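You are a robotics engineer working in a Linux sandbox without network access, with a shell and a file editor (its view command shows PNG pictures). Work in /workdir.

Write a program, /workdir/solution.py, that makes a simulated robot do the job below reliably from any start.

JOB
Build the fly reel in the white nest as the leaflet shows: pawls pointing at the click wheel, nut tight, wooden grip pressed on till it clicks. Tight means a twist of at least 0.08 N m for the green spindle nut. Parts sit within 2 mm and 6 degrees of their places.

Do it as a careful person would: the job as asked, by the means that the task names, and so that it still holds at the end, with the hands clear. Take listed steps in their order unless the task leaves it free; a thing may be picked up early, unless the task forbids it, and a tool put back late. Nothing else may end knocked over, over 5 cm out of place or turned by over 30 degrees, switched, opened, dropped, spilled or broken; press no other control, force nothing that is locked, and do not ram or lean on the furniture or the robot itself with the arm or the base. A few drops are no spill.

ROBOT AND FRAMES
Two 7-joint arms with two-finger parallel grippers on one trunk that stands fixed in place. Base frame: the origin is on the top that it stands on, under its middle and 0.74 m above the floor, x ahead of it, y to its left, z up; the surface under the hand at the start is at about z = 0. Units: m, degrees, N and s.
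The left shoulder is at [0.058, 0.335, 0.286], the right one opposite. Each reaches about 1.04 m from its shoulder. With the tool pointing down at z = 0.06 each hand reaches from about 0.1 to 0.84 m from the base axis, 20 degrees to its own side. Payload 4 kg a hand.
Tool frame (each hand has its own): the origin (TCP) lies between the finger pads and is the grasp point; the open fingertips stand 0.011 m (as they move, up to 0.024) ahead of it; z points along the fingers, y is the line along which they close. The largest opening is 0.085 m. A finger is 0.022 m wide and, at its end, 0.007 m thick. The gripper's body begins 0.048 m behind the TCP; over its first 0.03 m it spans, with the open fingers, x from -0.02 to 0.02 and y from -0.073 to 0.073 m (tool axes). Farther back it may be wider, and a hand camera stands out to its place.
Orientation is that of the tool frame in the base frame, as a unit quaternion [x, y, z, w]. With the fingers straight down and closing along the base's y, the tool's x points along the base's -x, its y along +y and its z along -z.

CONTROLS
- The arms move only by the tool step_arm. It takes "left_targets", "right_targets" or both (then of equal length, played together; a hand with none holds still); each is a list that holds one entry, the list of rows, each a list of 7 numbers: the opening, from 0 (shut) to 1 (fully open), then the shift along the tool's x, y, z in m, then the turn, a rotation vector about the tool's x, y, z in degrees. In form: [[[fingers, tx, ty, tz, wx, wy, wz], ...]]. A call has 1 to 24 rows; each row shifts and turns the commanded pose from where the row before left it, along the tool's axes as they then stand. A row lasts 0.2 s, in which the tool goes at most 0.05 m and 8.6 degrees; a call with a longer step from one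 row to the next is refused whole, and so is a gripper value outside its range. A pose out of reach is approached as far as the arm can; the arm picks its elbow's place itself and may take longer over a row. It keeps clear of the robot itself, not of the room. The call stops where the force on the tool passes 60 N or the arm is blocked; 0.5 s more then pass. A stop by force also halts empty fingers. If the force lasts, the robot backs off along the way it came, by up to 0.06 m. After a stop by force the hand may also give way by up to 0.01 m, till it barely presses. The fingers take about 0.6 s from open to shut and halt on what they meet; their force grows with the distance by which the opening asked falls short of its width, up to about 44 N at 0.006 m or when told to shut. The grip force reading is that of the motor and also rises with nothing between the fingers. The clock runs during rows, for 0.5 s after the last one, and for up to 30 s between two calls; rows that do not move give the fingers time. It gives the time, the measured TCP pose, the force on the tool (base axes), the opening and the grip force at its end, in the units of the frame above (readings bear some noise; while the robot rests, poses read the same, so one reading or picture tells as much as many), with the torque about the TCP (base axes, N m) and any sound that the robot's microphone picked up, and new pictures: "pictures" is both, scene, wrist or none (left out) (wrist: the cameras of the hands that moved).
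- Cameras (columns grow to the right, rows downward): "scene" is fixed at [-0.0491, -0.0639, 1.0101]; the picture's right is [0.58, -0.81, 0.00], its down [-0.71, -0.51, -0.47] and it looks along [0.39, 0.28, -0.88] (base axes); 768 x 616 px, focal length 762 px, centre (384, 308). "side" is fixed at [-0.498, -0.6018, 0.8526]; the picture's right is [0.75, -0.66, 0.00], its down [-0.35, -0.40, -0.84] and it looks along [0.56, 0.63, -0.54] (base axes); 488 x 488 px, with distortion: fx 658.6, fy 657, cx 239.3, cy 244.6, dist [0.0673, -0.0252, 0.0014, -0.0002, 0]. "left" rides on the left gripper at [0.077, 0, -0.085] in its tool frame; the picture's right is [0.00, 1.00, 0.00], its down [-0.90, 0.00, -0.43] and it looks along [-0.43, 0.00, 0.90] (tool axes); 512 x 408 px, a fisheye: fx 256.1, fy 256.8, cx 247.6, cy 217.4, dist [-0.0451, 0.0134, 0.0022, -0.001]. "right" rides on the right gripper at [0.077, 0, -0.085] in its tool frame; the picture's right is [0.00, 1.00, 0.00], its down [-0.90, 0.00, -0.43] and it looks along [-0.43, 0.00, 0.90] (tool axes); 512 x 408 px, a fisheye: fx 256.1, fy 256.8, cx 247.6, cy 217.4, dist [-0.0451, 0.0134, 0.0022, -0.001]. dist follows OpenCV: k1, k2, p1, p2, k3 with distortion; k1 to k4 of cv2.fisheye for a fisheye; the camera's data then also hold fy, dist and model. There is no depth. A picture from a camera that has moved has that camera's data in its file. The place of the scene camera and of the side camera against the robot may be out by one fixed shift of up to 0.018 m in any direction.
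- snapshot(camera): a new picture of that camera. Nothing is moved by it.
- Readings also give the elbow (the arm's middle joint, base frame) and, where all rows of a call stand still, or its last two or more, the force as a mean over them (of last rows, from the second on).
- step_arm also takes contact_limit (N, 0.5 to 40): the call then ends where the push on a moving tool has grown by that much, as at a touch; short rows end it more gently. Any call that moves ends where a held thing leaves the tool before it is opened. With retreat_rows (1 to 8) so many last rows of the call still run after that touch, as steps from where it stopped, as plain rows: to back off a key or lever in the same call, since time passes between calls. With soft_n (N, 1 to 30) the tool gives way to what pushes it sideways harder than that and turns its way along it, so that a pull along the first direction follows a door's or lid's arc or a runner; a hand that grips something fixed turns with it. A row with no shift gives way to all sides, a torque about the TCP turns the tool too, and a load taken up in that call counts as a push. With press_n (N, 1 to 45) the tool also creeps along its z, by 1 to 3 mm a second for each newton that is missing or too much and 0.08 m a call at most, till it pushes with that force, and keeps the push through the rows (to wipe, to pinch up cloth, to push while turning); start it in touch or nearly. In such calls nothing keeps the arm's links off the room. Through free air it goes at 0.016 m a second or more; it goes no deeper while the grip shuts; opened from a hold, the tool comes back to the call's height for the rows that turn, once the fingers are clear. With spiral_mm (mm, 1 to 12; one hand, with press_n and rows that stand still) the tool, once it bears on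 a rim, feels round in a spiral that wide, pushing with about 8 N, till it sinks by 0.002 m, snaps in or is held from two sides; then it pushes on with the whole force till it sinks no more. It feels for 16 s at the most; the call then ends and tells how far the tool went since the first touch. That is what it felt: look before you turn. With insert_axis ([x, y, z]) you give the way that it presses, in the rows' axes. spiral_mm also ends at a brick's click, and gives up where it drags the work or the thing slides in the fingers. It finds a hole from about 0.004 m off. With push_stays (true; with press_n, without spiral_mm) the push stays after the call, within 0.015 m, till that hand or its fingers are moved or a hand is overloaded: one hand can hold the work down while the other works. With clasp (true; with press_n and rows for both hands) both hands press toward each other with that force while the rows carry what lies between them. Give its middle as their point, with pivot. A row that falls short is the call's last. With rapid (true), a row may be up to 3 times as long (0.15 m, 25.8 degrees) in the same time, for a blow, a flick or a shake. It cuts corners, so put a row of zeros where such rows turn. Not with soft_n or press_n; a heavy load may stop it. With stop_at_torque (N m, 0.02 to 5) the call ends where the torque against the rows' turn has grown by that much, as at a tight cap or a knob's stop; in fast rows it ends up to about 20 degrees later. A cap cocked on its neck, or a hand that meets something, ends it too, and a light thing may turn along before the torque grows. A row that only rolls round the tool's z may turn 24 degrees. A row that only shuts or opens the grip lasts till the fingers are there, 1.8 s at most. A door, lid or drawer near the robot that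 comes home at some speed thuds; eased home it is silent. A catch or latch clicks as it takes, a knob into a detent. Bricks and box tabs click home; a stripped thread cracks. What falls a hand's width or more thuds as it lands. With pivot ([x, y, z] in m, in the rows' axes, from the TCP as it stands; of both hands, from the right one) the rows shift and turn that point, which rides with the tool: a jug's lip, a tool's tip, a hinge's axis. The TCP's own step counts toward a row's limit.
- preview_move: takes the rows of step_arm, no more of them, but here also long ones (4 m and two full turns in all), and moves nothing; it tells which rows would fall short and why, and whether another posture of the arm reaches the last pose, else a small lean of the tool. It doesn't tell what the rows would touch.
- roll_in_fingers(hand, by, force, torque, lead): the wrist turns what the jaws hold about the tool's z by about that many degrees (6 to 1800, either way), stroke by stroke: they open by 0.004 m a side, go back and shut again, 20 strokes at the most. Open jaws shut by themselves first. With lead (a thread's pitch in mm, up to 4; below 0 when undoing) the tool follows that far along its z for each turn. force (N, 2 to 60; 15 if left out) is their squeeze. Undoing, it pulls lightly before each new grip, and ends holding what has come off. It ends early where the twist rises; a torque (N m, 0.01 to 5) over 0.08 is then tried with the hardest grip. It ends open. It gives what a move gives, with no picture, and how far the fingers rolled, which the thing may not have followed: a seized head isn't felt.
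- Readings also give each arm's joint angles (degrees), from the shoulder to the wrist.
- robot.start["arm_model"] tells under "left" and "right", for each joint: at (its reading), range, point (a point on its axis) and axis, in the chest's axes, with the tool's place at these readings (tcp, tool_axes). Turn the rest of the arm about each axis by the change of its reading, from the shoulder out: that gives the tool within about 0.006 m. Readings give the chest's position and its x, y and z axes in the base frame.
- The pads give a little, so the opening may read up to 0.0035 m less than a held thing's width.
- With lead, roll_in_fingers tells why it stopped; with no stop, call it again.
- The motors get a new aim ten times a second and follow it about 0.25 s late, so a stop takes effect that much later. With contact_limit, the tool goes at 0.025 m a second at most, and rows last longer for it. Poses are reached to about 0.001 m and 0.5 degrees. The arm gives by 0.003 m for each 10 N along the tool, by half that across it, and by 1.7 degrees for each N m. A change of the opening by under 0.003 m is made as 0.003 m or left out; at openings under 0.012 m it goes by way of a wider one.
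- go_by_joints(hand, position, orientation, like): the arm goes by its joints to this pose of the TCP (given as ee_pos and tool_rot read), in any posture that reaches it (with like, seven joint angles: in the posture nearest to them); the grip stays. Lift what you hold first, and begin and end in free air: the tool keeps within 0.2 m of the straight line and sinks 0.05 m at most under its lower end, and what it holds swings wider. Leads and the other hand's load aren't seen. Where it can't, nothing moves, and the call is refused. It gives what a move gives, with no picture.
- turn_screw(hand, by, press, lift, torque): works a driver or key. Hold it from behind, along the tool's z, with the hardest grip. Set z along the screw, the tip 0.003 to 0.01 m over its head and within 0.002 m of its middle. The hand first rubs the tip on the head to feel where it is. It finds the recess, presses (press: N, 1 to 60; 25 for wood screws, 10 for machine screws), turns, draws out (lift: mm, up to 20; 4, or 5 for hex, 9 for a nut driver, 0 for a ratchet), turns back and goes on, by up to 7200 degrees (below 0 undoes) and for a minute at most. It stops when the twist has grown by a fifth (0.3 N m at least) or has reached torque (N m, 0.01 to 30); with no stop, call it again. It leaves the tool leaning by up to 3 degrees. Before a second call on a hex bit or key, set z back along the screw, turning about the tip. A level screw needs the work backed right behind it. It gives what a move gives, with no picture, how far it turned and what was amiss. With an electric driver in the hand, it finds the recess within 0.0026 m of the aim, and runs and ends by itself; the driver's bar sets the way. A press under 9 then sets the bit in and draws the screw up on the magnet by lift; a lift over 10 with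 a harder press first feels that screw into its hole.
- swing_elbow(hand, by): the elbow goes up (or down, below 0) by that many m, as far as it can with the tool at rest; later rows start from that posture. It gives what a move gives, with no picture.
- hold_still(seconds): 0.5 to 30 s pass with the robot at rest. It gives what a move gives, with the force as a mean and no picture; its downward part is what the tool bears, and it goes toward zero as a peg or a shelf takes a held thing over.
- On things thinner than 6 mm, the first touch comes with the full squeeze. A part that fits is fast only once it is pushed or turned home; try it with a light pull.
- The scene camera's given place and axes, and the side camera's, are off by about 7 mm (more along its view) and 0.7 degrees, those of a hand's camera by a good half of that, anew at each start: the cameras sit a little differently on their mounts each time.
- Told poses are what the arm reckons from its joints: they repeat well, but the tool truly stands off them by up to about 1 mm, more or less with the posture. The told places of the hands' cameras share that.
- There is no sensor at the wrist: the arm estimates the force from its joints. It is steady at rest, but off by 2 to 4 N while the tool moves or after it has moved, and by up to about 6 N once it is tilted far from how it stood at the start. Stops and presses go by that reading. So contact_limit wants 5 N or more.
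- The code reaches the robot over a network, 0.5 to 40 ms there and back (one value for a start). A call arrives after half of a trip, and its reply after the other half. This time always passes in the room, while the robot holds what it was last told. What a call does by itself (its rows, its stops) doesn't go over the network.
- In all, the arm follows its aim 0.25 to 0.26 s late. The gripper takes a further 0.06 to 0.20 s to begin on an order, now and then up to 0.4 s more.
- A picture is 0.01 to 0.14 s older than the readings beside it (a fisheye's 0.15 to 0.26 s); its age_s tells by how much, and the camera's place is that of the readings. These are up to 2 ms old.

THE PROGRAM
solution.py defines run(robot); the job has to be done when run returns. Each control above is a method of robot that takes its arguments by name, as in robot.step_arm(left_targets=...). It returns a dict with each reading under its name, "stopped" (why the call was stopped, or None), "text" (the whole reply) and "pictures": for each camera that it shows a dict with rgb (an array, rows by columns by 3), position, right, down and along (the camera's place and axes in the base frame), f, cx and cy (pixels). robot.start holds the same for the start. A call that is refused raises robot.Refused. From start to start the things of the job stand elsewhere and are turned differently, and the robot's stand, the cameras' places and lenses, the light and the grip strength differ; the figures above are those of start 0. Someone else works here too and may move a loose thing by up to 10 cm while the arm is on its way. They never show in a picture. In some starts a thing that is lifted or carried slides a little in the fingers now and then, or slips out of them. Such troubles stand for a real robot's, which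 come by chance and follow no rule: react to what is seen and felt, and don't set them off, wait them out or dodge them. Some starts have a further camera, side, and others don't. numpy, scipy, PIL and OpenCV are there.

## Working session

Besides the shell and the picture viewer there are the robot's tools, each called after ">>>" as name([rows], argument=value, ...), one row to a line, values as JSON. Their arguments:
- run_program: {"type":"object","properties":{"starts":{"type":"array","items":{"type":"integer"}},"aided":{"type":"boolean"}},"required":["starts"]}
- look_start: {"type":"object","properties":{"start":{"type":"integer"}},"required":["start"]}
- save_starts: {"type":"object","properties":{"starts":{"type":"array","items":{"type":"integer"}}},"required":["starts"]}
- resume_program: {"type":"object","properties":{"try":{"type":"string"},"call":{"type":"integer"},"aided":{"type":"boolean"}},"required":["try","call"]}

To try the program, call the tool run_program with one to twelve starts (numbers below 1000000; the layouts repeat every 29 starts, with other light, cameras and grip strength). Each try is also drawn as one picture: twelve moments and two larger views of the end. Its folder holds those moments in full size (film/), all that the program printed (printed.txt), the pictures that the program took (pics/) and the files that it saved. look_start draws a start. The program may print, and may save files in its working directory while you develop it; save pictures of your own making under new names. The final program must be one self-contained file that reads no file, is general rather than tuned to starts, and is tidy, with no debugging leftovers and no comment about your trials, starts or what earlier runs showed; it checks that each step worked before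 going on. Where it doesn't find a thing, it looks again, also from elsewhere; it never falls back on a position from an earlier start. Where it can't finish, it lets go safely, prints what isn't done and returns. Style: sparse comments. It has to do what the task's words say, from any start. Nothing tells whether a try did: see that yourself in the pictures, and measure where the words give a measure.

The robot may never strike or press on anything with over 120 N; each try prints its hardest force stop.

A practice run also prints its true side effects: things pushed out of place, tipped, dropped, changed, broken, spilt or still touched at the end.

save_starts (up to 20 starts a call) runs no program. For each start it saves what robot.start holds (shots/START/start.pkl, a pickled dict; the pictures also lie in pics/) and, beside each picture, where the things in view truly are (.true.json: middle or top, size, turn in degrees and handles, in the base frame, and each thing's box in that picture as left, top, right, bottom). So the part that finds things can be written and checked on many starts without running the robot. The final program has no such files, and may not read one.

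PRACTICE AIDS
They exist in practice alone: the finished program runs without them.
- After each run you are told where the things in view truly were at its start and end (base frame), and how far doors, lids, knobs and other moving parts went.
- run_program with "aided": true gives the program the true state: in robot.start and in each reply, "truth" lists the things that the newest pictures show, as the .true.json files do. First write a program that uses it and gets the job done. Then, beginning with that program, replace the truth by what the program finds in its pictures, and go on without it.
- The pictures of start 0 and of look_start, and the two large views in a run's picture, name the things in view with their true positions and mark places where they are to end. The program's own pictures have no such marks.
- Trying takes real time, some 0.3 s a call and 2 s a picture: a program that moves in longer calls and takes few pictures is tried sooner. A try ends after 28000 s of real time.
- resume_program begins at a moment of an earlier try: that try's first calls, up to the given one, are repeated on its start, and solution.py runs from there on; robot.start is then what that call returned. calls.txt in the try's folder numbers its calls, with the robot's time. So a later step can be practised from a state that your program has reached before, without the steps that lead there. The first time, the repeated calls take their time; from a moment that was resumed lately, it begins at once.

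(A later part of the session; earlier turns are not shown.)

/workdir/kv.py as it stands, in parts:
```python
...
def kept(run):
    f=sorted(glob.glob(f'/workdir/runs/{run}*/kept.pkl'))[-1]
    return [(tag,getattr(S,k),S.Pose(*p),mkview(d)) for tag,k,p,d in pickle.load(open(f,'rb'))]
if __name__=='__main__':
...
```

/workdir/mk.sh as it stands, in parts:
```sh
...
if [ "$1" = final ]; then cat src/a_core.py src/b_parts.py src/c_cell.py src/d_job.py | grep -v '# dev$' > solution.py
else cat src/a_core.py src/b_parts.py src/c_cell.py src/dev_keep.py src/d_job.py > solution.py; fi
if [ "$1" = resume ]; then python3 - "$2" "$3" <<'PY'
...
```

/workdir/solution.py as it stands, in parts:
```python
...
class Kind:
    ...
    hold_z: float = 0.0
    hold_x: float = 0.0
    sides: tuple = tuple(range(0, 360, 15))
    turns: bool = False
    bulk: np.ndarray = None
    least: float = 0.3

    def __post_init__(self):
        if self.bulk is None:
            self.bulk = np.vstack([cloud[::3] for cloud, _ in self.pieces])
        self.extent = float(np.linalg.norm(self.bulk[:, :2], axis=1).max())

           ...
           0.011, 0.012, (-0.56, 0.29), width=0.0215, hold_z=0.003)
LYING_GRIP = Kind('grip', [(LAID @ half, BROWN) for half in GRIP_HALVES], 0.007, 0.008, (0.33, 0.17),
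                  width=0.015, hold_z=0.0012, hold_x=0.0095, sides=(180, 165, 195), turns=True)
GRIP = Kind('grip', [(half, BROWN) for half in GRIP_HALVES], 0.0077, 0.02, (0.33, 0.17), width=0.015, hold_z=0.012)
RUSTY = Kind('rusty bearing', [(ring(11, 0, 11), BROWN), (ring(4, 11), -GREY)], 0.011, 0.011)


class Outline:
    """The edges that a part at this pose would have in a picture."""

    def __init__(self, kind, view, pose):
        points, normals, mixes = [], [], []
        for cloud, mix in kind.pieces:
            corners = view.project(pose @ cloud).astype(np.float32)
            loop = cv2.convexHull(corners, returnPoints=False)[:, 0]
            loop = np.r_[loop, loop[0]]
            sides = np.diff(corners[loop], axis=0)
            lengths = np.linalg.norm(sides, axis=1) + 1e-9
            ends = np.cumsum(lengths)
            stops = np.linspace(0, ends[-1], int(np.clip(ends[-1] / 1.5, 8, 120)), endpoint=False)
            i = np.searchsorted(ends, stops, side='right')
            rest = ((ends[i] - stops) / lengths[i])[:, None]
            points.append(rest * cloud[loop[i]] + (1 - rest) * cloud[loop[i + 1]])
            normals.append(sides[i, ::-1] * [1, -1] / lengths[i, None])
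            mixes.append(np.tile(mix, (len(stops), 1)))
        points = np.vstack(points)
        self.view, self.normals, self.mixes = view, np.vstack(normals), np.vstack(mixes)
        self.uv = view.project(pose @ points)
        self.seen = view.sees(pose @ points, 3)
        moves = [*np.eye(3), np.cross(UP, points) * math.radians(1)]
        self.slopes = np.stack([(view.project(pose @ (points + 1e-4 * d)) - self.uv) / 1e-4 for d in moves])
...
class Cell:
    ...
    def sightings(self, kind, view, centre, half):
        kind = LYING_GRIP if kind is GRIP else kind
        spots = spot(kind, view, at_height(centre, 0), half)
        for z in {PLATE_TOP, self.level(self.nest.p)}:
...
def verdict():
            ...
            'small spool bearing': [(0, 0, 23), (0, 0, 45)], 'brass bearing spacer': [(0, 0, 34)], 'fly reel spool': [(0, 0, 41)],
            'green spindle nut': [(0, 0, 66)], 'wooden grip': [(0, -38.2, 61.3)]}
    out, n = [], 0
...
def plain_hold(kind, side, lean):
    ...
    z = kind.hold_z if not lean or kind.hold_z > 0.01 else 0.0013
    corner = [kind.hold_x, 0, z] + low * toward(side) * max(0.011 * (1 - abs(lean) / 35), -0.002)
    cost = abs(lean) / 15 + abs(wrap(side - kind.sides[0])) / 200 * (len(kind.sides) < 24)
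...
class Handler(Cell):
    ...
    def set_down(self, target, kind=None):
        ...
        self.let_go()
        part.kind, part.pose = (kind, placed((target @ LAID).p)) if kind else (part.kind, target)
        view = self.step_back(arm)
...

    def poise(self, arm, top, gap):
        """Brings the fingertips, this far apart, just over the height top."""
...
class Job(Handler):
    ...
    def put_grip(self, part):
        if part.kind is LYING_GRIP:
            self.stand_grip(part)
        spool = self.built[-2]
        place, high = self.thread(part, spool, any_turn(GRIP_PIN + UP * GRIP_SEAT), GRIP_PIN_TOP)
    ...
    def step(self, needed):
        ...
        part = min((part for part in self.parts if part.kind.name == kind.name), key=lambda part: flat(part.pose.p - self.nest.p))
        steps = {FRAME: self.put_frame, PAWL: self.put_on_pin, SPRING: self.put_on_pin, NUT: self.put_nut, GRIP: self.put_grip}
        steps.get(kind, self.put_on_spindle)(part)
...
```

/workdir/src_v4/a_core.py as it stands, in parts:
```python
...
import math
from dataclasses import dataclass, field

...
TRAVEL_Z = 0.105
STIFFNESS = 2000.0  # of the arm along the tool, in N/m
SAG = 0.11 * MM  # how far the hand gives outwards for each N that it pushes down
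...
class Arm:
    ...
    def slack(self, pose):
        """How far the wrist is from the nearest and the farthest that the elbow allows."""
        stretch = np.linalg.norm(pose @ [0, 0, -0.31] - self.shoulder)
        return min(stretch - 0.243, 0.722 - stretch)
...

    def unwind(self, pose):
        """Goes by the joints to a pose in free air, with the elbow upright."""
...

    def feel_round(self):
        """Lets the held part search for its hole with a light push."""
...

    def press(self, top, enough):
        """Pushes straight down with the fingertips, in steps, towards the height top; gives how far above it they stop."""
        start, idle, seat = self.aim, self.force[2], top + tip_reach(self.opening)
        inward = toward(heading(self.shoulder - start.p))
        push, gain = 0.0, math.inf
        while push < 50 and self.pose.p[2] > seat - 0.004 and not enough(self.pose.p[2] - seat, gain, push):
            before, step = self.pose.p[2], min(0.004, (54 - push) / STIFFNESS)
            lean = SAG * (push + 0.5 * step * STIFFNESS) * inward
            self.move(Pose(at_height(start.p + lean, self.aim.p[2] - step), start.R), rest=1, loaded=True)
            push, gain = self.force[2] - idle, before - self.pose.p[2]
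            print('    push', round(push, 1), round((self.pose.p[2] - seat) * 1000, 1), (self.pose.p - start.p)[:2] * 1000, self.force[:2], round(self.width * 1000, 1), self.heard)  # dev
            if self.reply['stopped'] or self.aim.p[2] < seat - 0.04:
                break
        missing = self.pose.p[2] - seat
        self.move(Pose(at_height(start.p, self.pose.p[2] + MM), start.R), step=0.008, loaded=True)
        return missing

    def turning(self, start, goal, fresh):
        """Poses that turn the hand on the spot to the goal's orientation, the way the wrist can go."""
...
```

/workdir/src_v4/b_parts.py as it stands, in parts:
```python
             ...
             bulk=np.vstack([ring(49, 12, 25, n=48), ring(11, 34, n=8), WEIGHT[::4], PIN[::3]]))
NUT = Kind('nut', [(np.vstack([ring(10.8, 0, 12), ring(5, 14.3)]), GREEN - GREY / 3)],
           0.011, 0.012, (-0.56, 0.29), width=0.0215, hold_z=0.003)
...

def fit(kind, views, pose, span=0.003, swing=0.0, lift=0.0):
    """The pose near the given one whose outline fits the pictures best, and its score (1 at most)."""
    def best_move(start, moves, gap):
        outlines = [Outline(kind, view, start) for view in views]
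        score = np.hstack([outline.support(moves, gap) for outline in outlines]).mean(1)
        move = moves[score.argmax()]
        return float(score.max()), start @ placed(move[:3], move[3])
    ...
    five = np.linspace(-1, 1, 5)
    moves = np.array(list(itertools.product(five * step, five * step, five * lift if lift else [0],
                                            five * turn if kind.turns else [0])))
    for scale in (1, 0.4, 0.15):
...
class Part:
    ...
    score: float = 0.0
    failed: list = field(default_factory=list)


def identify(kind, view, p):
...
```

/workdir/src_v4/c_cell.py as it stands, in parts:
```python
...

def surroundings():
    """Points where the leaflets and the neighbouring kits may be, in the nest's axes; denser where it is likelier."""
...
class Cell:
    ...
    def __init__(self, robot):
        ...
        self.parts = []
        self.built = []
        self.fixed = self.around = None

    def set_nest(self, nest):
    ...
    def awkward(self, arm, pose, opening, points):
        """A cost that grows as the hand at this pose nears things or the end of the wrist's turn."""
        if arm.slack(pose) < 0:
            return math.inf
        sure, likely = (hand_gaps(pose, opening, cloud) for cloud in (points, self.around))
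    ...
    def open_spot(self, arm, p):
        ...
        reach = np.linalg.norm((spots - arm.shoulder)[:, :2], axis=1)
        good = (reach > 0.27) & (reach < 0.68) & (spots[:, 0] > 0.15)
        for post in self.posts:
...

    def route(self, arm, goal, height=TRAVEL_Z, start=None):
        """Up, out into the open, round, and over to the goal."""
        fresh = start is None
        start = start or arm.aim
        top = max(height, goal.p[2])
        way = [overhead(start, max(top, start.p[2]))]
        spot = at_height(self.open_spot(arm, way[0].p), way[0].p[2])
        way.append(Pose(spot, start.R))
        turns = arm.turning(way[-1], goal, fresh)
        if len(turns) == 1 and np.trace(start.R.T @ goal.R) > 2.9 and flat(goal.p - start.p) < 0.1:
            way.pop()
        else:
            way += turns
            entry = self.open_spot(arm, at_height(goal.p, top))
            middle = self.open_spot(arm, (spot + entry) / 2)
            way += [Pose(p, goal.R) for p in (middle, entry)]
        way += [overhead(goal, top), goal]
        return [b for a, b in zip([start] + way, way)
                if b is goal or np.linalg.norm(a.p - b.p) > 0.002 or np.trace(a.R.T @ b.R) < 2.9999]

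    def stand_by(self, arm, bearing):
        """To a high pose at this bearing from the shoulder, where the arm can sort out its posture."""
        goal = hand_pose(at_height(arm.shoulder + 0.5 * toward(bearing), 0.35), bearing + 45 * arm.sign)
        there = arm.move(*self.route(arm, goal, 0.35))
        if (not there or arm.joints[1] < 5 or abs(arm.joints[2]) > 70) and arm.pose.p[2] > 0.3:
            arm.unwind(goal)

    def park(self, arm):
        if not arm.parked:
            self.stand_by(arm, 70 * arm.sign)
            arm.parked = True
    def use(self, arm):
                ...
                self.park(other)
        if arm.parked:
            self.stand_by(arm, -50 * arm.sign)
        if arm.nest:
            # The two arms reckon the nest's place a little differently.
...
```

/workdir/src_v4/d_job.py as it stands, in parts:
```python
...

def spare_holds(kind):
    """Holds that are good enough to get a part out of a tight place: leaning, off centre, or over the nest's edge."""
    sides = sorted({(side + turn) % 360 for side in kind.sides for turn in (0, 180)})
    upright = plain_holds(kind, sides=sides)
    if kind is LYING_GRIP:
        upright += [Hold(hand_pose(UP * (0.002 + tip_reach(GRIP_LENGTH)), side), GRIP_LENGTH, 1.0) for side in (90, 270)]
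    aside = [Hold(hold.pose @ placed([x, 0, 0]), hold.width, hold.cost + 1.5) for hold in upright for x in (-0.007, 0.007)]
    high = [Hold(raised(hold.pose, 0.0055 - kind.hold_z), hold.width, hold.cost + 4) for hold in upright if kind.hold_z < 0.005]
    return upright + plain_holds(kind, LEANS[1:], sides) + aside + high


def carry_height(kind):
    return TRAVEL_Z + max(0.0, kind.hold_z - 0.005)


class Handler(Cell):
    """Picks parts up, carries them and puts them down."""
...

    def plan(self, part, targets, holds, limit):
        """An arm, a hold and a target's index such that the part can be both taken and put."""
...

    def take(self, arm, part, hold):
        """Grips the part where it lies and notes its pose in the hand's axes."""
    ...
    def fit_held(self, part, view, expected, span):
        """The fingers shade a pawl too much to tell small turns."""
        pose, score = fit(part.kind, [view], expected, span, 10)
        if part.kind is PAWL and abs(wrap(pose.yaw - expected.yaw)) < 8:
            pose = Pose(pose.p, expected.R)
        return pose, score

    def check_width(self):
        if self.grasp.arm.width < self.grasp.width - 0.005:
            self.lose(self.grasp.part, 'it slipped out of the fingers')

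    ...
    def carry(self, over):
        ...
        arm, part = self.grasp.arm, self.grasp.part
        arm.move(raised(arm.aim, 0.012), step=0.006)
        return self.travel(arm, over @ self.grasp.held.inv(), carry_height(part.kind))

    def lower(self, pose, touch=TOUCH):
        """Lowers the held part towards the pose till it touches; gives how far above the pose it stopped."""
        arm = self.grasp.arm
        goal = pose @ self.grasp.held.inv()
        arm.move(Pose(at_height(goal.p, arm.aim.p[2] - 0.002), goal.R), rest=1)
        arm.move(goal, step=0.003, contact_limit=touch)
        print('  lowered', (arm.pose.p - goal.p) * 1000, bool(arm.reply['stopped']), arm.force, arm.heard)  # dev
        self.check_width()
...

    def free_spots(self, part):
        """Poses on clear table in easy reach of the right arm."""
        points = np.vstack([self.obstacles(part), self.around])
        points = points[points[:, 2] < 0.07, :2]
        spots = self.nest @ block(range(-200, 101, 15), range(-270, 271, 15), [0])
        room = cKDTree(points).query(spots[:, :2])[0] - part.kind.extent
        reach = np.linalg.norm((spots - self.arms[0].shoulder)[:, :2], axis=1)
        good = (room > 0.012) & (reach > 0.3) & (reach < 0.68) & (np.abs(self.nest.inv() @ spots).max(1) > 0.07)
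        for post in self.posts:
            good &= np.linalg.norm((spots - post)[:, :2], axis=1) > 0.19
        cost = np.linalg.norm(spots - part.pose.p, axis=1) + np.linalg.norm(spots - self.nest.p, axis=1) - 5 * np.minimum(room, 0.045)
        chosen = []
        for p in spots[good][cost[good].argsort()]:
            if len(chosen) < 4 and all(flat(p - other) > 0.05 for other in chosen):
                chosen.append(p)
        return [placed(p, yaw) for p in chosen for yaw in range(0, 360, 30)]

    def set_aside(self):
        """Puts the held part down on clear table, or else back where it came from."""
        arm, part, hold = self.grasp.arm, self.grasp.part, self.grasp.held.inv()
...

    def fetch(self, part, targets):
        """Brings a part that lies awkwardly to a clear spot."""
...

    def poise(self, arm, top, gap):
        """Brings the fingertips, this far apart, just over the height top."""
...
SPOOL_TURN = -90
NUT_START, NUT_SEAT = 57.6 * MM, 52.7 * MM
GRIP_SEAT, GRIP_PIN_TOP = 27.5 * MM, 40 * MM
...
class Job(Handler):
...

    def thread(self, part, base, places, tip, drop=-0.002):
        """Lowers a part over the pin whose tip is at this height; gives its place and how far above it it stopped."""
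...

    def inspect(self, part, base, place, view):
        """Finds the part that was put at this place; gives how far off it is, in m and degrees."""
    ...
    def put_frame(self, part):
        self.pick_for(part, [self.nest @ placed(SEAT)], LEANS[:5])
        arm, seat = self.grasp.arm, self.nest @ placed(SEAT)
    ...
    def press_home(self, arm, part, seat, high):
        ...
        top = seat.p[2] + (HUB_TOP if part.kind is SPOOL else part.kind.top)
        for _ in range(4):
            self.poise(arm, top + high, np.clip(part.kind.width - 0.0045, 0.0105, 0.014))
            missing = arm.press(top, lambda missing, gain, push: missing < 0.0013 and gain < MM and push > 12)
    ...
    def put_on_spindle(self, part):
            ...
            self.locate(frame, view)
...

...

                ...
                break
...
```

```bash
cd /workdir && cat > ed.py <<'E'
def sub(path, *pairs):
    s = open(path).read()
    for a, b in zip(pairs[::2], pairs[1::2]):
        assert s.count(a) == 1, (s.count(a), a)
        s = s.replace(a, b)
    open(path, 'w').write(s)
def between(path, a, b, new):
    s = open(path).read()
    assert s.count(a) == 1, (s.count(a), a)
    i = s.index(a); j = s.index(b, i + len(a))
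    open(path, 'w').write(s[:i] + new + s[j:])
A, B, C, D = ('src/%s.py' % n for n in ('a_core', 'b_parts', 'c_cell', 'd_job'))
E
cat > t.py <<'E'
from ed import *
sub(A, 'from dataclasses import dataclass, field', 'from dataclasses import dataclass, field, replace')
between(A, '    def unwind(self, pose):', '    def feel_round', '''    def settle(self, goal):
        """Comes down on the goal in steps, making up for what the hand lags."""
        for height in (0.004, 0.002, 0.0, 0.0):
            self.move(raised(goal, height), step=0.003, rest=1)
            if not height and flat(self.pose.p - goal.p) < 0.0004:
                break
            self.aim = Pose(at_height(self.pose.p, self.aim.p[2]), self.aim.R)

    @property
    def wrist_over(self):
        return self.joints[5] < 0 or abs(self.joints[4]) > 120

    @property
    def cramped(self):
        return self.wrist_over or self.joints[1] < 5 or abs(self.joints[2]) > 70

    def unwind(self, pose):
        """Goes by the joints to a pose in free air, with the elbow upright."""
        outward = heading(pose.p - self.shoulder)
        upright = [-self.sign * outward, 20, 0, 85, 0, 75, -self.sign * self.twist(pose)]
        stages = [(pose, upright)]
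        if self.wrist_over:
            # The wrist comes back over only while the hand is nearly in line with the forearm.
            level = Pose(pose.p, rot_z(outward) @ rot_y(-45) @ rot_z(-outward) @ pose.R)
            stages[:0] = [(level, list(self.joints)), (level, upright)]
        for goal, like in stages:
            try:
                self.follow(self.robot.go_by_joints(hand=self.side, position=goal.p.tolist(), like=like,
                                                    orientation=Rotation.from_matrix(goal.R).as_quat().tolist()))
            except self.robot.Refused:
                print(f'The {self.side} arm keeps its posture.')
            print('   unwound', self.joints)  # dev

''')
between(A, '    def press(self, top, enough):', '    def turning', '''    def press(self, top, enough):
        """Pushes straight down in steps, the fingertips towards the height top; gives how far above it they last bore."""
        start, idle, gap, seat = self.aim, self.force[2], self.width, top + tip_reach(self.width)
        inward = toward(heading(self.shoulder - start.p))
        push, gain, missing = 0.0, math.inf, self.pose.p[2] - seat
        while push < 50 and missing > -0.004 and self.aim.p[2] > seat - 0.04 and not enough(missing, gain, push):
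            step = min(0.004, (54 - push) / STIFFNESS)
            lean = SAG * (push + 0.5 * step * STIFFNESS) * inward
            self.move(Pose(at_height(start.p + lean, self.aim.p[2] - step), start.R), rest=1, loaded=True)
            print('    push', round(self.force[2] - idle, 1), round((self.pose.p[2] - seat) * 1000, 1), (self.pose.p - start.p)[:2] * 1000, self.force[:2], round(self.width * 1000, 1), self.heard)  # dev
            if self.reply['stopped'] or self.width > gap + 0.0035:
                break
            push, gain, missing = self.force[2] - idle, seat + missing - self.pose.p[2], self.pose.p[2] - seat
        self.move(Pose(at_height(start.p, self.pose.p[2]), start.R), step=0.008, loaded=True)
        return missing

''')
sub(B, 'def fit(kind, views, pose, span=0.003, swing=0.0, lift=0.0):\n    """The pose near the given one whose outline fits the pictures best, and its score (1 at most)."""',
       'def fit(kind, views, pose, span=0.003, swing=0.0, backlit=False):\n    """The pose near the given one whose outline fits the pictures best, and its score (1 at most)."""',
    '''        score = np.hstack([outline.support(moves, gap) for outline in outlines]).mean(1)
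''', '''        support = np.hstack([outline.support(moves, gap) for outline in outlines])
        score = (np.maximum(support, -0.5 * support) if backlit else support).mean(1)
''', '''five * step, five * step, five * lift if lift else [0],
                                            five * turn if kind.turns else [0])))''', '''five * step, five * step, [0], five * turn if kind.turns else [0])))''',
    "NUT = Kind('nut', [(np.vstack([ring(10.8, 0, 12), ring(5, 14.3)]), GREEN - GREY / 3)],",
    "NUT = Kind('nut', [(np.vstack([ring(10.8, 0, 12), ring(5, 14.3)]), GREEN - GREY / 3), (ring(10.8, 12), GREEN)],")
sub(C, "good = (reach > 0.27) & (reach < 0.68) & (spots[:, 0] > 0.15)",
       "good = (reach > 0.27) & (np.hypot(reach, p[2] + WRIST - arm.shoulder[2]) < 0.69) & (spots[:, 0] > 0.15)",
    '''        if arm.slack(pose) < 0:
            return math.inf''', '''        if min(arm.slack(pose), arm.slack(overhead(pose, TRAVEL_Z))) < 0:
            return math.inf''')
sub(A, "pose @ [0, 0, -0.31]", "pose @ [0, 0, -WRIST]", "STIFFNESS = 2000.0", "WRIST = 0.31  # behind the TCP\nSTIFFNESS = 2000.0")
between(C, '    def route(self', '    def park', '''    def route(self, arm, goal, height=TRAVEL_Z, start=None):
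        """Up, out into the open, round with the hand nearly upright, and over to the goal."""
        fresh = start is None
        start = start or arm.aim
        top = max(height, goal.p[2])
        rises = [overhead(start, z) for z in np.linspace(max(top, start.p[2]), max(TRAVEL_Z, start.p[2]), 8)]
        way = [next((pose for pose in rises if arm.slack(pose) > 0.005), rises[-1])]
        spot = self.open_spot(arm, rises[0].p)
        turns = arm.turning(steep(spot, start), steep(goal.p, goal), fresh)
        if len(turns) > 1 or np.trace(start.R.T @ goal.R) < 2.9 or flat(goal.p - start.p) > 0.1:
            entry = self.open_spot(arm, at_height(goal.p, top))
            middle = self.open_spot(arm, (spot + entry) / 2)
            way += [steep(spot, start), *turns, steep(middle, goal), steep(entry, goal)]
        way += [overhead(goal, top), goal]
        return [b for a, b in zip([start] + way, way)
                if b is goal or np.linalg.norm(a.p - b.p) > 0.002 or np.trace(a.R.T @ b.R) < 2.9999]

    def stand_by(self, arm, bearing=-50):
        """To a high pose, this far round to the arm's own side, where it can sort out its posture."""
        goal = hand_pose(at_height(arm.shoulder + 0.5 * toward(bearing * arm.sign), 0.35), (bearing + 45) * arm.sign)
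        there = arm.move(*self.route(arm, goal, 0.35))
        if not there and arm.pose.p[2] < 0.3:
            arm.move(Pose(self.open_spot(arm, at_height(arm.pose.p, 0.35)), arm.aim.R))
        if (not there or arm.cramped) and arm.pose.p[2] > 0.3:
            arm.unwind(goal)

''')
sub(C, "self.stand_by(arm, 70 * arm.sign)", "self.stand_by(arm, 70)",
    '''        if arm.parked:
            self.stand_by(arm, -50 * arm.sign)''', '''        if arm.parked or arm.wrist_over:
            self.stand_by(arm)''',
    "            self.stand_by(arm, -50 * arm.sign)\n            if not", "            self.stand_by(arm)\n            if not",
    'def surroundings():', '''def steep(p, like):
    """A hand pose at p, turned like the other but hardly leaning."""
    az, lean = hand_angles(like)
    return hand_pose(p, az, np.clip(lean, -15, 15))


def surroundings():''')

between(D, 'def spare_holds', 'def carry_height', '''def spare_holds(kind):
    """Holds that are good enough to get a part out of a tight place: leaning, off centre, high or by its ends."""
    sides = sorted({(side + turn) % 360 for side in kind.sides for turn in (0, 180)})
    small = kind.radius < 0.02
    upright = plain_holds(kind, sides=sides)
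    holds = upright + plain_holds(kind, LEANS[1:] if small else LEANS[1:5], sides)
    holds += [Hold(hold.pose @ placed([x, 0, 0]), hold.width, hold.cost + 1.5) for hold in upright for x in (-0.007, 0.007)]
    holds += [Hold(raised(hold.pose, 0.0055 - kind.hold_z), hold.width, hold.cost + 4) for hold in upright if kind.hold_z < 0.005]
    if small and kind.turns:
        along = np.vstack([cloud for cloud, _ in kind.pieces])[:, 0]
        ends = replace(kind, width=np.ptp(along), hold_x=(along.min() + along.max()) / 2, hold_z=0.002)
        holds += [Hold(hold.pose, hold.width, hold.cost + 1) for hold in plain_holds(ends, LEANS, (90, 270))]
    return holds


''')
between(D, '    def plan(self', '    def take(self', '''    def workable(self, arm, part, targets, options):
        """The first of the options that the arm can go through."""
        height = carry_height(part.kind)
        for cost, hold, handy in options:
            arm.opening = hold.width + 0.012
            pick = part.pose @ hold.pose
            way = self.route(arm, pick, height)
            for i in handy if arm.can_follow(way) else []:
                if arm.can_follow(way + self.route(arm, targets[i] @ hold.pose, height, pick)):
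                    print('plan', part.kind.name, arm.side, np.round(hand_angles(pick)), np.round(hand_angles(targets[i] @ hold.pose)), hold.pose.p * 1000, round(hold.width * 1000), round(cost, 1), np.round(arm.joints))  # dev
                    return arm, hold, i
        return None

    def plan(self, part, targets, holds, limit):
        """An arm, a hold and a target's index such that the part can be both taken and put."""
        options = {arm: self.options(arm, part, targets, holds, limit) for arm in self.arms}
        for arm in sorted(filter(options.get, self.arms), key=lambda arm: options[arm][0][0]):
            self.use(arm)
            found = self.workable(arm, part, targets, options[arm])
            if not found and arm.pose.p[2] < 0.3:
                self.stand_by(arm)
                found = self.workable(arm, part, targets, options[arm])
            if found:
                return found
        return None

    def lose(self, part, why):
        self.grasp = None
        self.parts = []
        self.fallen.add(part.kind.name)
        raise Again(why)

''')
sub(C, "        self.built = []\n", "        self.built = []\n        self.fallen = set()\n")
sub(D, "pose, score = fit(part.kind, [view], expected, span, 10)\n", '''near, far = (fit(part.kind, [view], expected, reach, 10, backlit=True) for reach in (0.0004, span))
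        pose, score = far if far[1] > near[1] + 0.03 else near
''', '''        """The fingers shade a pawl too much to tell small turns."""
''', '', '''        if part.kind is PAWL and abs(wrap(pose.yaw - expected.yaw)) < 8:
''', '''        if part.kind is PAWL and abs(wrap(pose.yaw - expected.yaw)) < 8:
            # The fingers shade a pawl too much to tell small turns.
''', "        if self.grasp.arm.width < self.grasp.width - 0.005:\n", '''        arm = self.grasp.arm
        if arm.width < self.grasp.width - 0.005 or 'left the tool' in str(arm.reply['stopped']):
''', '''        arm.move(raised(arm.aim, 0.012), step=0.006)
        return self.travel(arm, over @ self.grasp.held.inv(), carry_height(part.kind))
''', '''        goal, height = over @ self.grasp.held.inv(), carry_height(part.kind)
        arm.move(raised(arm.aim, 0.012), step=0.006)
        self.check_width()
        there = arm.move(*self.route(arm, goal, height), look=True)
        self.check_width()
        return arm.view() if there else self.travel(arm, goal, height)
''')
between(D, '    def free_spots(self', '    def set_aside', '''    def free_spots(self, part):
        """Poses on clear table, in easy reach of both arms if that can be."""
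        points = np.vstack([self.obstacles(part), self.around])
        points = points[points[:, 2] < 0.07, :2]
        spots = self.nest @ block(range(-200, 101, 15), range(-270, 271, 15), [0])
        room = cKDTree(points).query(spots[:, :2])[0] - part.kind.extent
        arms = sum(np.abs(np.linalg.norm((spots - arm.shoulder)[:, :2], axis=1) - 0.48) < 0.19 for arm in self.arms)
        good = (room > 0.012) & (arms > 0) & (np.abs(self.nest.inv() @ spots).max(1) > 0.07)
        for post in self.posts:
            good &= np.linalg.norm((spots - post)[:, :2], axis=1) > 0.19
        cost = (np.linalg.norm(spots - part.pose.p, axis=1) + np.linalg.norm(spots - self.nest.p, axis=1)
                - 5 * np.minimum(room, 0.045) - 0.3 * arms)
        chosen = []
        for p in spots[good][cost[good].argsort()]:
            if len(chosen) < 5 and all(flat(p - other) > 0.05 for other in chosen):
                chosen.append(p)
        return [placed(p, yaw) for p in chosen for yaw in range(0, 360, 30)]

''')
between(D, '    def fetch(self', '    def poise', '''    def fetch(self, part, targets, holds):
        """Brings a part that lies awkwardly to a clear spot from which one of the holds takes it to a target."""
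        points = self.obstacles(part)
        puts = [(hold.cost + min(self.awkward(arm, target @ hold.pose, hold.width + 0.006, points) for target in targets),
                 arm, hold) for arm in self.arms for hold in holds]
        least = min(put[0] for put in puts)
        spots = [spot_ for spot_ in self.free_spots(part) if all(flat(spot_.p - old) > 0.02 for old in part.stops)
                 and any(cost < least + 2 and self.awkward(arm, spot_ @ hold.pose, hold.width + 0.012, points) < 1
                         for cost, arm, hold in puts)]
        plan = spots and self.plan(part, spots, spare_holds(part.kind), 20)
        if not plan:
            raise Trouble(f'the {part.kind.name} lies out of reach')
        arm, hold, i = plan
        self.take(arm, part, hold)
        self.set_down(spots[i])
        part.stops.append(part.pose.p)
        raise Again('it had to be moved first')

    def pick_for(self, part, targets, holds=None):
        """Takes the part in a way that suits one of the targets; gives that target's index."""
        holds = holds or plain_holds(part.kind)
        arm, hold, i = self.plan(part, targets, holds, 10) or self.fetch(part, targets, holds)
        self.take(arm, part, hold)
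        return i

''')
sub(B, "    failed: list = field(default_factory=list)\n", "    failed: list = field(default_factory=list)\n    stops: list = field(default_factory=list)\n")
between(D, '    def thread(self', '    def inspect', '''    def bring(self, part, base, places, tip, drop=0.0):
        """Fetches a part and holds it over the pin whose tip is at this height; gives its place there."""
        place = places[self.pick_for(part, [raised(base.pose @ place, drop + MM) for place in places])]
        view = self.carry(raised(base.pose @ place, tip - place.p[2] + 0.012))
        if not self.check_hold(view):
            raise Again('it slid in the fingers')
        if part.kind is not SPOOL:
            before = base.pose @ place.p
            self.locate(base, view)
            if flat(base.pose @ place.p - before) > 0.012:
                raise Again('its pin is elsewhere')
        return place

    def thread(self, part, base, places, tip, drop=-0.002):
        """Lowers a part over its pin; gives its place and how far above it it stopped."""
        place = self.bring(part, base, places, tip, max(drop, 0))
        arm, seat, missed = self.grasp.arm, base.pose @ place, tip - place.p[2] - 0.0025
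        arm.heard = ''
        high = self.lower(raised(seat, drop)) + drop
        if high > (0.02 if part.kind is SPOOL else missed):
            arm.feel_round()
            self.check_width()
            high = (arm.pose @ self.grasp.held).p[2] - seat.p[2]
            if high > missed:
                raise Again('it missed its pin')
            arm.move(raised(arm.aim, drop - high), step=0.003, contact_limit=TOUCH)
            high = (arm.pose @ self.grasp.held).p[2] - seat.p[2]
        return place, high

''')
sub(D, "self.pick_for(part, [self.nest @ placed(SEAT)], LEANS[:5])", "self.pick_for(part, [self.nest @ placed(SEAT)], plain_holds(FRAME, LEANS[:5]))",
    "np.clip(part.kind.width - 0.0045, 0.0105, 0.014)", "np.clip(part.kind.width - 0.006, 0.01, 0.014)",
    '''        arm = self.grasp.arm
        self.let_go()
        if high > 0.0015:
            high = self.press_home(arm, part, frame.pose @ place, high)
''', '''        arm, tight = self.grasp.arm, high > 0.0015
        if tight and part.kind is BEARING:
            # Started while it is still held, it does not cock on the spindle.
            deepest = arm.aim.p[2] - 0.015
            arm.press((frame.pose @ seat)[2] + 0.006, lambda missing, gain, push: missing < 0 or arm.aim.p[2] < deepest)
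        self.let_go()
        if tight or part.kind is BEARING:
            high = self.press_home(arm, part, frame.pose @ place, max(high, 0))
''', '''        if self.inspect(part, frame, place, view)[0] > 0.004 or high < -0.003:
            self.lose(part, 'it is not on the spindle')
''', '''        seen = self.inspect(part, frame, place, view)[0] < 0.004
        if high < -0.003 or not (seen or part.kind is BEARING):
            self.lose(part, 'it is not on the spindle')
        if not seen:
            part.pose = frame.pose @ place
''')
between(D, '    def put_nut(self', '        for _ in range(4):\n            arm.follow', '''    def put_nut(self, part):
        spool, below = self.built[-1], STACK[9]
        place = self.bring(part, spool, any_turn(UP * (NUT_START - below)), SPINDLE_TOP - below + 0.006)
        arm, on_thread, turned = self.grasp.arm, spool.pose @ place @ self.grasp.held.inv(), 0.0
        # If it took the thread in a firm grip, it would jolt the reel and swing the pawls.
        arm.settle(raised(on_thread, 0.004))
        print('  settled', (arm.pose.p - on_thread.p) * 1000); keep(arm.view(), 'release', NUT, arm.pose @ self.grasp.held); was = (arm.pose @ self.grasp.held).p  # dev
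        self.let_go()
        if self.inspect(part, spool, place, arm.look(on_thread))[0] > 0.003:
            self.lose(part, 'it fell off the spindle')
        print('  snapped by', (part.pose.p - was) @ arm.pose.R * 1000); start = arm.pose.p[2]  # dev
        arm.move(Pose(at_height((part.pose.p + spool.pose.p) / 2, on_thread.p[2]), on_thread.R))
''')
sub(D, "NUT_START, NUT_SEAT = 57.6 * MM", "NUT_START, NUT_SEAT = 58.5 * MM")
between(D, '    def stand_grip(self', '    def put_grip', '''    def stand_grip(self, part):
        standing = [spot_ @ LAID.inv() for spot_ in self.free_spots(part)]
        self.set_down(standing[self.pick_for(part, standing, [replace(plain_hold(part.kind, 180, -55), cost=1.5)])], GRIP)
        raise Again('it had to be stood up first')

''')
E
python3 t.py && sed -i 's/Part(\(.*\))$/&/' src/dev_keep.py && python3 - <<'E'
from ed import *
sub('src/dev_keep.py', "    job.__dict__.update(old)\n", "    job.__dict__.update(old)\n    for part in job.parts: part.__dict__.setdefault('stops', [])\n")
E
./mk.sh; grep -n "set_down(" src/d_job.py
```

```text
1547 solution.py
204:    def set_down(self, target, kind=None):
241:        self.set_down(next((spot_ for spot_ in handy if arm.can_follow(self.route(arm, spot_ @ hold, height))), part.pose))
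257:        self.set_down(spots[i])
452:        self.set_down(standing[self.pick_for(part, standing, [replace(plain_hold(part.kind, 180, -55), cost=1.5)])], GRIP)
```

```bash
cd /workdir && python3 - <<'E'
import json
n=json.load(open('nests.json')); n['0']=[[0.30,0.26],5.7]; json.dump(n,open('nests.json','w'))
E
nproc; time python3 feas.py 2>&1 | grep -v Warn | cut -c1-220
```

```text
2
0 fra l1 cli r0 paw r4 paw r6 spr r6 spr r4 bea -99/r2 spa r1 bea -99/l1 spo r1 nut r0 gri r4
1 fra l2 cli r0 paw l3 paw l3 spr r4 spr -99/l2 bea l3 spa r6 bea r2 spo r0 nut r0 gri r7
2 fra r0 cli r0 paw l3 paw l3 spr r4 spr -99/r2 bea r3 spa l1 bea r0 spo r1 nut r0 gri r4
3 fra l1 cli -99/r1 paw r6 paw l5 spr r5 spr l8 bea -99/l2 spa l3 bea l2 spo l1 nut l1 gri l4
4 fra r1 cli l0 paw l4 paw -99/r4 spr r4 spr r4 bea r3 spa r1 bea l1 spo r0 nut r0 gri -99/r1
5 fra r1 cli l0 paw l3 paw l3 spr r4 spr r4 bea r3 spa r1 bea r1 spo r0 nut r0 gri -99/l1
6 fra l1 cli l0 paw r6 paw l4 spr r4 spr r4 bea r3 spa r1 bea r1 spo r0 nut r0 gri r4
7 fra l1 cli l0 paw -99/l3 paw r9/r1 spr l7 spr r4 bea r3 spa r1 bea -99/r2 spo r0 nut r0 gri r8
8 fra r1 cli -99/l1 paw r3 paw l4 spr l4 spr l5 bea l3 spa l1 bea r4 spo l0 nut r0 gri -99/r0
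9 fra l1 cli r4 paw l4 paw l3 spr l6 spr l5 bea r3 spa -99/r2 bea r2 spo r0 nut r0 gri -99/r0
10 fra l0 cli l0 paw l3 paw l4 spr -99/l5 spr r4 bea r3 spa l1 bea -99/r1 spo r0 nut r0 gri r6
11 fra l0 cli r0 paw l4 paw r3 spr r6 spr -99/r0 bea r3 spa -99/r1 bea -99/r2 spo r1 nut r0 gri r6
12 fra l0 cli -99/r2 paw r4 paw l3 spr l7 spr l4 bea r3 spa r1 bea r2 spo r0 nut r0 gri l4
13 fra l0 cli r0 paw l3 paw -99/r4 spr l4 spr l4 bea r3 spa r3 bea r1 spo l0 nut r0 gri -99/r1
14 fra r1 cli r0 paw l3 paw l4 spr r12/l2 spr l5 bea l3 spa r1 bea l1 spo r0 nut r1 gri -99/r4
15 fra l0 cli l0 paw r3 paw -99/r2 spr r5 spr l4 bea r3 spa l3 bea r1 spo r0 nut r2 gri -99/r0
16 fra l1 cli r0 paw l3 paw -99/l2 spr l4 spr l4 bea l3 spa l1 bea -99/r3 spo r0 nut r0 gri -99/r1
17 fra l0 cli l1 paw l3 paw l4 spr l4 spr r11/r4 bea r3 spa r1 bea r1 spo l0 nut r0 gri -99/r0
18 fra r1 cli l0 paw -99/l2 paw l7 spr r4 spr l7 bea r3 spa r1 bea -99/r1 spo r0 nut r0 gri -99/r0
19 fra r1 cli l0 paw l5 paw -99/l2 spr r4 spr r4 bea l3 spa r1 bea r1 spo r1 nut r0 gri r4
20 fra l1 cli l0 paw l5 paw -99/l2 spr l4 spr r5 bea r3 spa r2 bea r1 spo r1 nut r0 gri r4
21 fra l1 cli l0 paw l3 paw -99/l2 spr -99/r2 spr l5 bea -99/r1 spa l1 bea -99/r2 spo r1 nut r0 gri r4
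22 fra l0 cli l0 paw r3 paw l3 spr l4 spr l5 bea l4 spa r1 bea -99/r1 spo r0 nut r0 gri -99/r2
23 fra r0 cli l0 paw -99/r2 paw l5 spr l14/r2 spr r8 bea r3 spa r1 bea l1 spo r1 nut r0 gri -99/r1
24 fra l0 cli l0 paw -99/r2 paw l4 spr l6 spr r5 bea r3 spa r1 bea l1 spo l0 nut r0 gri -99/l2
25 fra l2 cli -99/r1 paw r6 paw -99/r0 spr r6 spr -99/r0 bea -99/l2 spa -99/l1 bea -99/l0 spo r1 nut r1 gri l4
26 fra l0 cli r0 paw l3 paw l4 spr l4 spr r6 bea r3 spa r1 bea r1 spo r0 nut r0 gri -99/l7[-0.07 -0.01]
27 fra l0 cli l0 paw r3 paw l3 spr r4 spr l4 bea l6 spa -99/r2 bea -99/r2 spo l0 nut r0 gri r6
28 fra r1 cli l0 paw r3 paw l7 spr r4 spr l14/l1 bea r5 spa l1 bea r1 spo r1 nut -99/r2 gri -99/r7[-0.09 -0.05]
real	1m35.043s
user	1m35.122s
sys	0m0.060s
```

```bash
cd /workdir && cat > t.py <<'E'
from ed import *
sub(B, "    hold_x: float = 0.0\n", "    hold_x: float = 0.0\n    hold_y: float = 0.0\n",
 "    least: float = 0.3\n", "    least: float = 0.3\n    righting: tuple = None  # the hand's lean and shift, the turn, and the kind that this makes of it\n",
 '''        if self.bulk is None:
            self.bulk = np.vstack([cloud[::3] for cloud, _ in self.pieces])
''', '''        self.points = np.vstack([cloud for cloud, _ in self.pieces])
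        if self.bulk is None:
            self.bulk = self.points[::3]
''')
between(B, "LYING_GRIP = Kind(", "\n\nclass Outline", '''GRIP = Kind('grip', [(half, BROWN) for half in GRIP_HALVES], 0.0077, 0.02, (0.33, 0.17), width=0.015, hold_z=0.012)
LYING_GRIP = Kind('grip', [(LAID @ half, BROWN) for half in GRIP_HALVES], 0.007, 0.008, GRIP.tint, width=0.015,
                  hold_z=0.0012, hold_x=0.0095, sides=(180, 165, 195), turns=True, righting=(-55, 0.0, 86, GRIP))
RUSTY = Kind('rusty bearing', [(ring(11, 0, 11), BROWN), (ring(4, 11), -GREY)], 0.011, 0.011)


def on_its_side(kind, pieces, roll=0.0):
    """The kind as it may lie after a fall, x along its hole. Turned most of the way, it drops back on its foot."""
    laid = Pose(np.array([-kind.top / 2, 0, kind.width / 2]), rot_y(90) @ rot_z(roll))
    pieces = [(laid @ cloud, mix) for cloud, mix in pieces]
    across = np.vstack([cloud for cloud, _ in pieces])[:, 1]
    return replace(kind, pieces=pieces, bulk=None, width=np.ptp(across), hold_y=(across.min() + across.max()) / 2,
                   hold_z=0.0 if roll > 80 else 0.0013, sides=(0,), turns=True, least=0.3,
                   righting=(0, 0.012 - kind.top / 2, 60, kind))


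LYING_WHEEL = on_its_side(WHEEL, WHEEL.pieces[:1])
LYING_PAWL = on_its_side(PAWL, PAWL.pieces[:1], 54.4)
LYING_SPRING = on_its_side(SPRING, SPRING.pieces[::3], 83.6)
LYING_BEARING = on_its_side(BEARING, [(ring(8, 0, 8), GREY)])
LYING_SPACER = on_its_side(SPACER, SPACER.pieces[:1])
LYING_NUT = on_its_side(NUT, NUT.pieces[:1])
UPTURNED_NUT = replace(NUT, pieces=[(ring(10.8, 2.3, 14.3), GREEN - GREY / 3), (ring(10.8, 14.3), GREEN), (ring(4, 14.3), -GREEN)],
                       hold_z=0.004, righting=(20, 0.005, 80, LYING_NUT))
FALLEN = [LYING_WHEEL, LYING_PAWL, LYING_SPRING, LYING_BEARING, LYING_SPACER, LYING_NUT, UPTURNED_NUT]
AS_LAID_OUT = {kind.name: kind for kind in (FRAME, WHEEL, PAWL, SPRING, BEARING, SPACER, SPOOL, NUT, LYING_GRIP)}
''')
sub(D, "corner = [kind.hold_x, 0, z]", "corner = [kind.hold_x, kind.hold_y, z]",
 '''        along = np.vstack([cloud for cloud, _ in kind.pieces])[:, 0]
        ends = replace(kind, width=np.ptp(along), hold_x=(along.min() + along.max()) / 2, hold_z=0.002)
''', '''        along = kind.points[:, 0]
        ends = replace(kind, width=np.ptp(along), hold_x=(along.min() + along.max()) / 2, hold_y=0.0, hold_z=0.002)
''', '''(kind, placed((target @ LAID).p)) if kind''', '''(kind, placed(at_height(target @ (UP * part.kind.radius), 0))) if kind''',
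 '''        if part.kind is LYING_GRIP:
            self.stand_grip(part)
''', '', '''        steps = {FRAME''', '''        if part.kind.righting:
            self.stand_up(part)
        steps = {FRAME''', '    def poise(self', '''    def stand_up(self, part):
        kind = part.kind
        lean, shift, turn, result = kind.righting
        tilt = Pose(-UP * (kind.points @ rot_y(-turn).T)[:, 2].min(), rot_y(-turn))
        targets = [spot_ @ tilt for spot_ in self.free_spots(part)]
        hold = plain_hold(replace(kind, hold_x=kind.hold_x + shift), kind.sides[0], lean)
        self.set_down(targets[self.pick_for(part, targets, [replace(hold, cost=1.5)])], result)
        raise Again('it had to be stood up first')

    def poise(self''')
between(D, '    def stand_grip(self', '    def put_grip', '')
sub(C, "        kind = LYING_GRIP if kind is GRIP else kind\n", "        kind = AS_LAID_OUT[kind.name]\n")
E
python3 t.py; ./mk.sh resume 037_start63 1 && cat >> solution.py <<'E'

def build(self):
    done = []
    for kind in (PAWL, SPRING, SPACER, BEARING, NUT, WHEEL):
        part = min((p for p in self.parts if p.kind is kind), key=lambda p: flat(p.pose.p - self.nest.p))
        try:
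            k = replace(kind, righting=(15, 0.0115 - kind.width / 2 + 0.003, 78, kind), sides=(0,))
            if kind in (PAWL, SPRING):
                q = placed([0, 0, 0], 90); al = kind.points[:, 0]
                k = replace(k, pieces=[(q @ c, m) for c, m in kind.pieces], bulk=None, width=np.ptp(al), hold_y=(al.min() + al.max()) / 2)
                part.pose = part.pose @ q.inv()
            globals()['TMP_' + kind.name] = k
            part.kind = k
            self.stand_up(part)
        except (Again, Trouble) as e:
            builtins.print(kind.name, e)
        arm = [a for a in self.arms if not a.parked][0]
        if not self.parts: self.parts = keepers
        keepers = list(self.parts)
        T = [t for t in self.robot.snapshot(camera=arm.side)['truth'] if t['tilt'] > 30 and t['name'] not in done + ['wooden grip'] and 'leaflet' not in t['name']]
        builtins.print([(t['name'], t['centre'], t['tilt']) for t in T])
        for t in T:
            done.append(t['name'])
            for z, tw in ((0.2, 0), (0.105, 60), (0.105, -30), (0.05, -100)):
                p = at_height(np.array(t['centre']) + (z > 0.15) * np.array([0.03, 0.06, 0]), z)
                arm.opening = 0.04
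                v = self.look_from(arm, hand_pose(p, heading(p - arm.shoulder) + tw))
                if v: keep(v, 'tipped', kind, placed(at_height(t['centre'], 0)))
Job.build = build
Job.lose = lambda self, part, why: (_ for _ in ()).throw(Again(why))
Job.withdraw = lambda self: None
E
```

```text
resume 037_start63 call 57 click wheel
1578 solution.py
```

>>> resume_program(try="037_start63", call=57, aided=true)

```text
start 63: the program ran to its end; ended at 411 s after 124 calls; force stops 0; side effects: none; picture: runs/043_start63/film.png
truly, at the start (base frame, m): fly reel frame middle [0.237, 0.342, 0.031], turned 34.0 degrees; bronze click wheel middle [0.222, -0.038, 0.004], turned -108.0 degrees; red pawl middle [0.373, -0.02, 0.004], turned 49.0 degrees; pawl spring middle [0.107, 0.094, 0.004], turned 84.0 degrees; small spool bearing middle [0.205, 0.223, 0.004], turned 109.0 degrees; red pawl middle [0.269, -0.113, 0.004], turned -103.0 degrees; pawl spring middle [0.109, 0.2, 0.004], turned 95.0 degrees; small spool bearing middle [0.041, 0.144, 0.004], turned -167.0 degrees; brass bearing spacer middle [0.199, 0.082, 0.007], turned -25.0 degrees; fly reel spool middle [0.362, -0.116, 0.02], turned -108.0 degrees; green spindle nut middle [0.267, 0.222, 0.007], turned -83.0 degrees; wooden grip middle [0.438, 0.104, 0.007], turned 25.0 degrees; care kit leaflet middle [0.48, 0.683, 0.133], turned -86.0 degrees; fly reel leaflet middle [0.579, 0.061, 0.133], turned -86.0 degrees; care kit case middle [0.225, 0.621, 0.012], turned -86.0 degrees; knurled rotor nut middle [0.368, -0.231, 0.007], turned -86.0 degrees
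truly, at the end (base frame, m): fly reel frame middle [0.312, 0.111, 0.037], turned -86.0 degrees; bronze click wheel middle [0.231, -0.035, 0.011], turned -59.0 degrees; red pawl middle [0.301, -0.007, 0.005], turned -60.0 degrees; pawl spring middle [0.198, -0.141, 0.004], turned -25.0 degrees; small spool bearing middle [0.335, 0.238, 0.008], turned -1.0 degrees; red pawl middle [0.269, -0.113, 0.004], turned -103.0 degrees; pawl spring middle [0.109, 0.2, 0.004], turned 95.0 degrees; small spool bearing middle [0.041, 0.144, 0.004], turned -167.0 degrees; brass bearing spacer middle [0.197, 0.063, 0.007], turned -29.0 degrees; fly reel spool middle [0.362, -0.116, 0.02], turned -108.0 degrees; green spindle nut middle [0.267, 0.222, 0.007], turned -83.0 degrees; wooden grip middle [0.438, 0.104, 0.007], turned 25.0 degrees; rusty bearing middle [0.298, -0.236, 0.006], turned -86.0 degrees; knurled rotor nut middle [0.368, -0.231, 0.007], turned -86.0 degrees; blue bearing middle [0.23, -0.276, 0.006], turned -86.0 degrees; bearing retainer middle [0.352, -0.293, 0.005], turned -86.0 degrees
pawl it had to be stood up first
[('red pawl', [0.301, -0.007, 0.005], 90)]
spring it slipped out of the fingers
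[('pawl spring', [0.208, -0.145, 0.004], 94)]
spacer it did not stay where it was put
[('brass bearing spacer', [0.197, 0.063, 0.007], 90)]
bearing it did not stay where it was put
[('small spool bearing', [0.335, 0.238, 0.008], 90)]
nut it lay elsewhere
[]
click wheel it did not stay where it was put
[('bronze click wheel', [0.231, -0.035, 0.011], 90)]
The fly reel is built.
The verdict: 11 seen; frame z 0.037 tilt 0 odd: [('bronze click wheel', np.float64(162.8), 0, 90), ('red pawl', np.float64(96.8), 26.0, 90), ('pawl spring', np.float64(243.7), 61.0, 180), ('small spool bearing', np.float64(132.1), 0, 90), ('red pawl', np.float64(205.8), 17.0, 0), ('pawl spring', np.float64(205.5), 1.0, 0), ('small spool bearing', np.float64(265.8), 0, 0), ('brass bearing spacer', np.float64(120.1), 0, 90), ('fly reel spool', np.float64(234.7), 22.0, 0), ('green spindle nut', np.float64(131.5), 0, 0), ('wooden grip', np.float64(145.6), 0, 86)]
```

```bash
cd /workdir && grep -A9 "plan spring" runs/043_start63/log.txt | cut -c1-260; cat > t.py <<'E'
from kv import *
K=kept('043'); ims=[]
for i,(tag,k,p,v) in enumerate(K):
    if tag=='tipped':
        c=v.project(p.p+[0,0,0.006])
        ims.append(cv2.resize(cv2.getRectSubPix(v.rgb,(64,64),tuple(map(float,c))),None,fx=3,fy=3,interpolation=cv2.INTER_CUBIC))
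save('a',tile(ims,8))
E
sed -i "s/getattr(S,k),/getattr(S,k,None),/" kv.py; python3 t.py
```

```text
plan spring right [84. 15.] [  0. -63.] [10.18 18.25 24.75] 48 3.7 [ 24.  33. -49.  63.  25.  93. -62.]
  seen [-0.8   0.45] 0.2 0.68
  seen [ 0.38 -0.6 ] 0.0 0.59
  down [-0.18 -0.84 -0.05] False [ 0.1 -0.2  0.1]
  closed 0.0475 0.49 [ 1.34  0.26 -0.28] 0.5
   SHORT [ 143.82 -106.57   39.37] [ -0. -63.] [ 144.3 -105.8   40.1] [ -0. -63.] [ 1.5 -1.9 -1.8] [147.4, 64.1, 21.6, 132.7, 41.7, 39.3, -175.4] {'stopped': 'stopped in row 8 (right hand): the held thing left the tool; the commanded pose is now the measured o
   unwound [-58.1, 27.4, 21.5, 63.8, -9.7, 90.5, -37.8]
plan spacer left [ 0. 15.] [ 60. -63.] [ 9.42  0.   27.52] 14 5.8 [ 34.  29. -29.  64.  14.  91. -55.]
  seen [ 0.   -0.89] 0.0 0.8
  seen [0.51 0.11] 0.0 0.72
```

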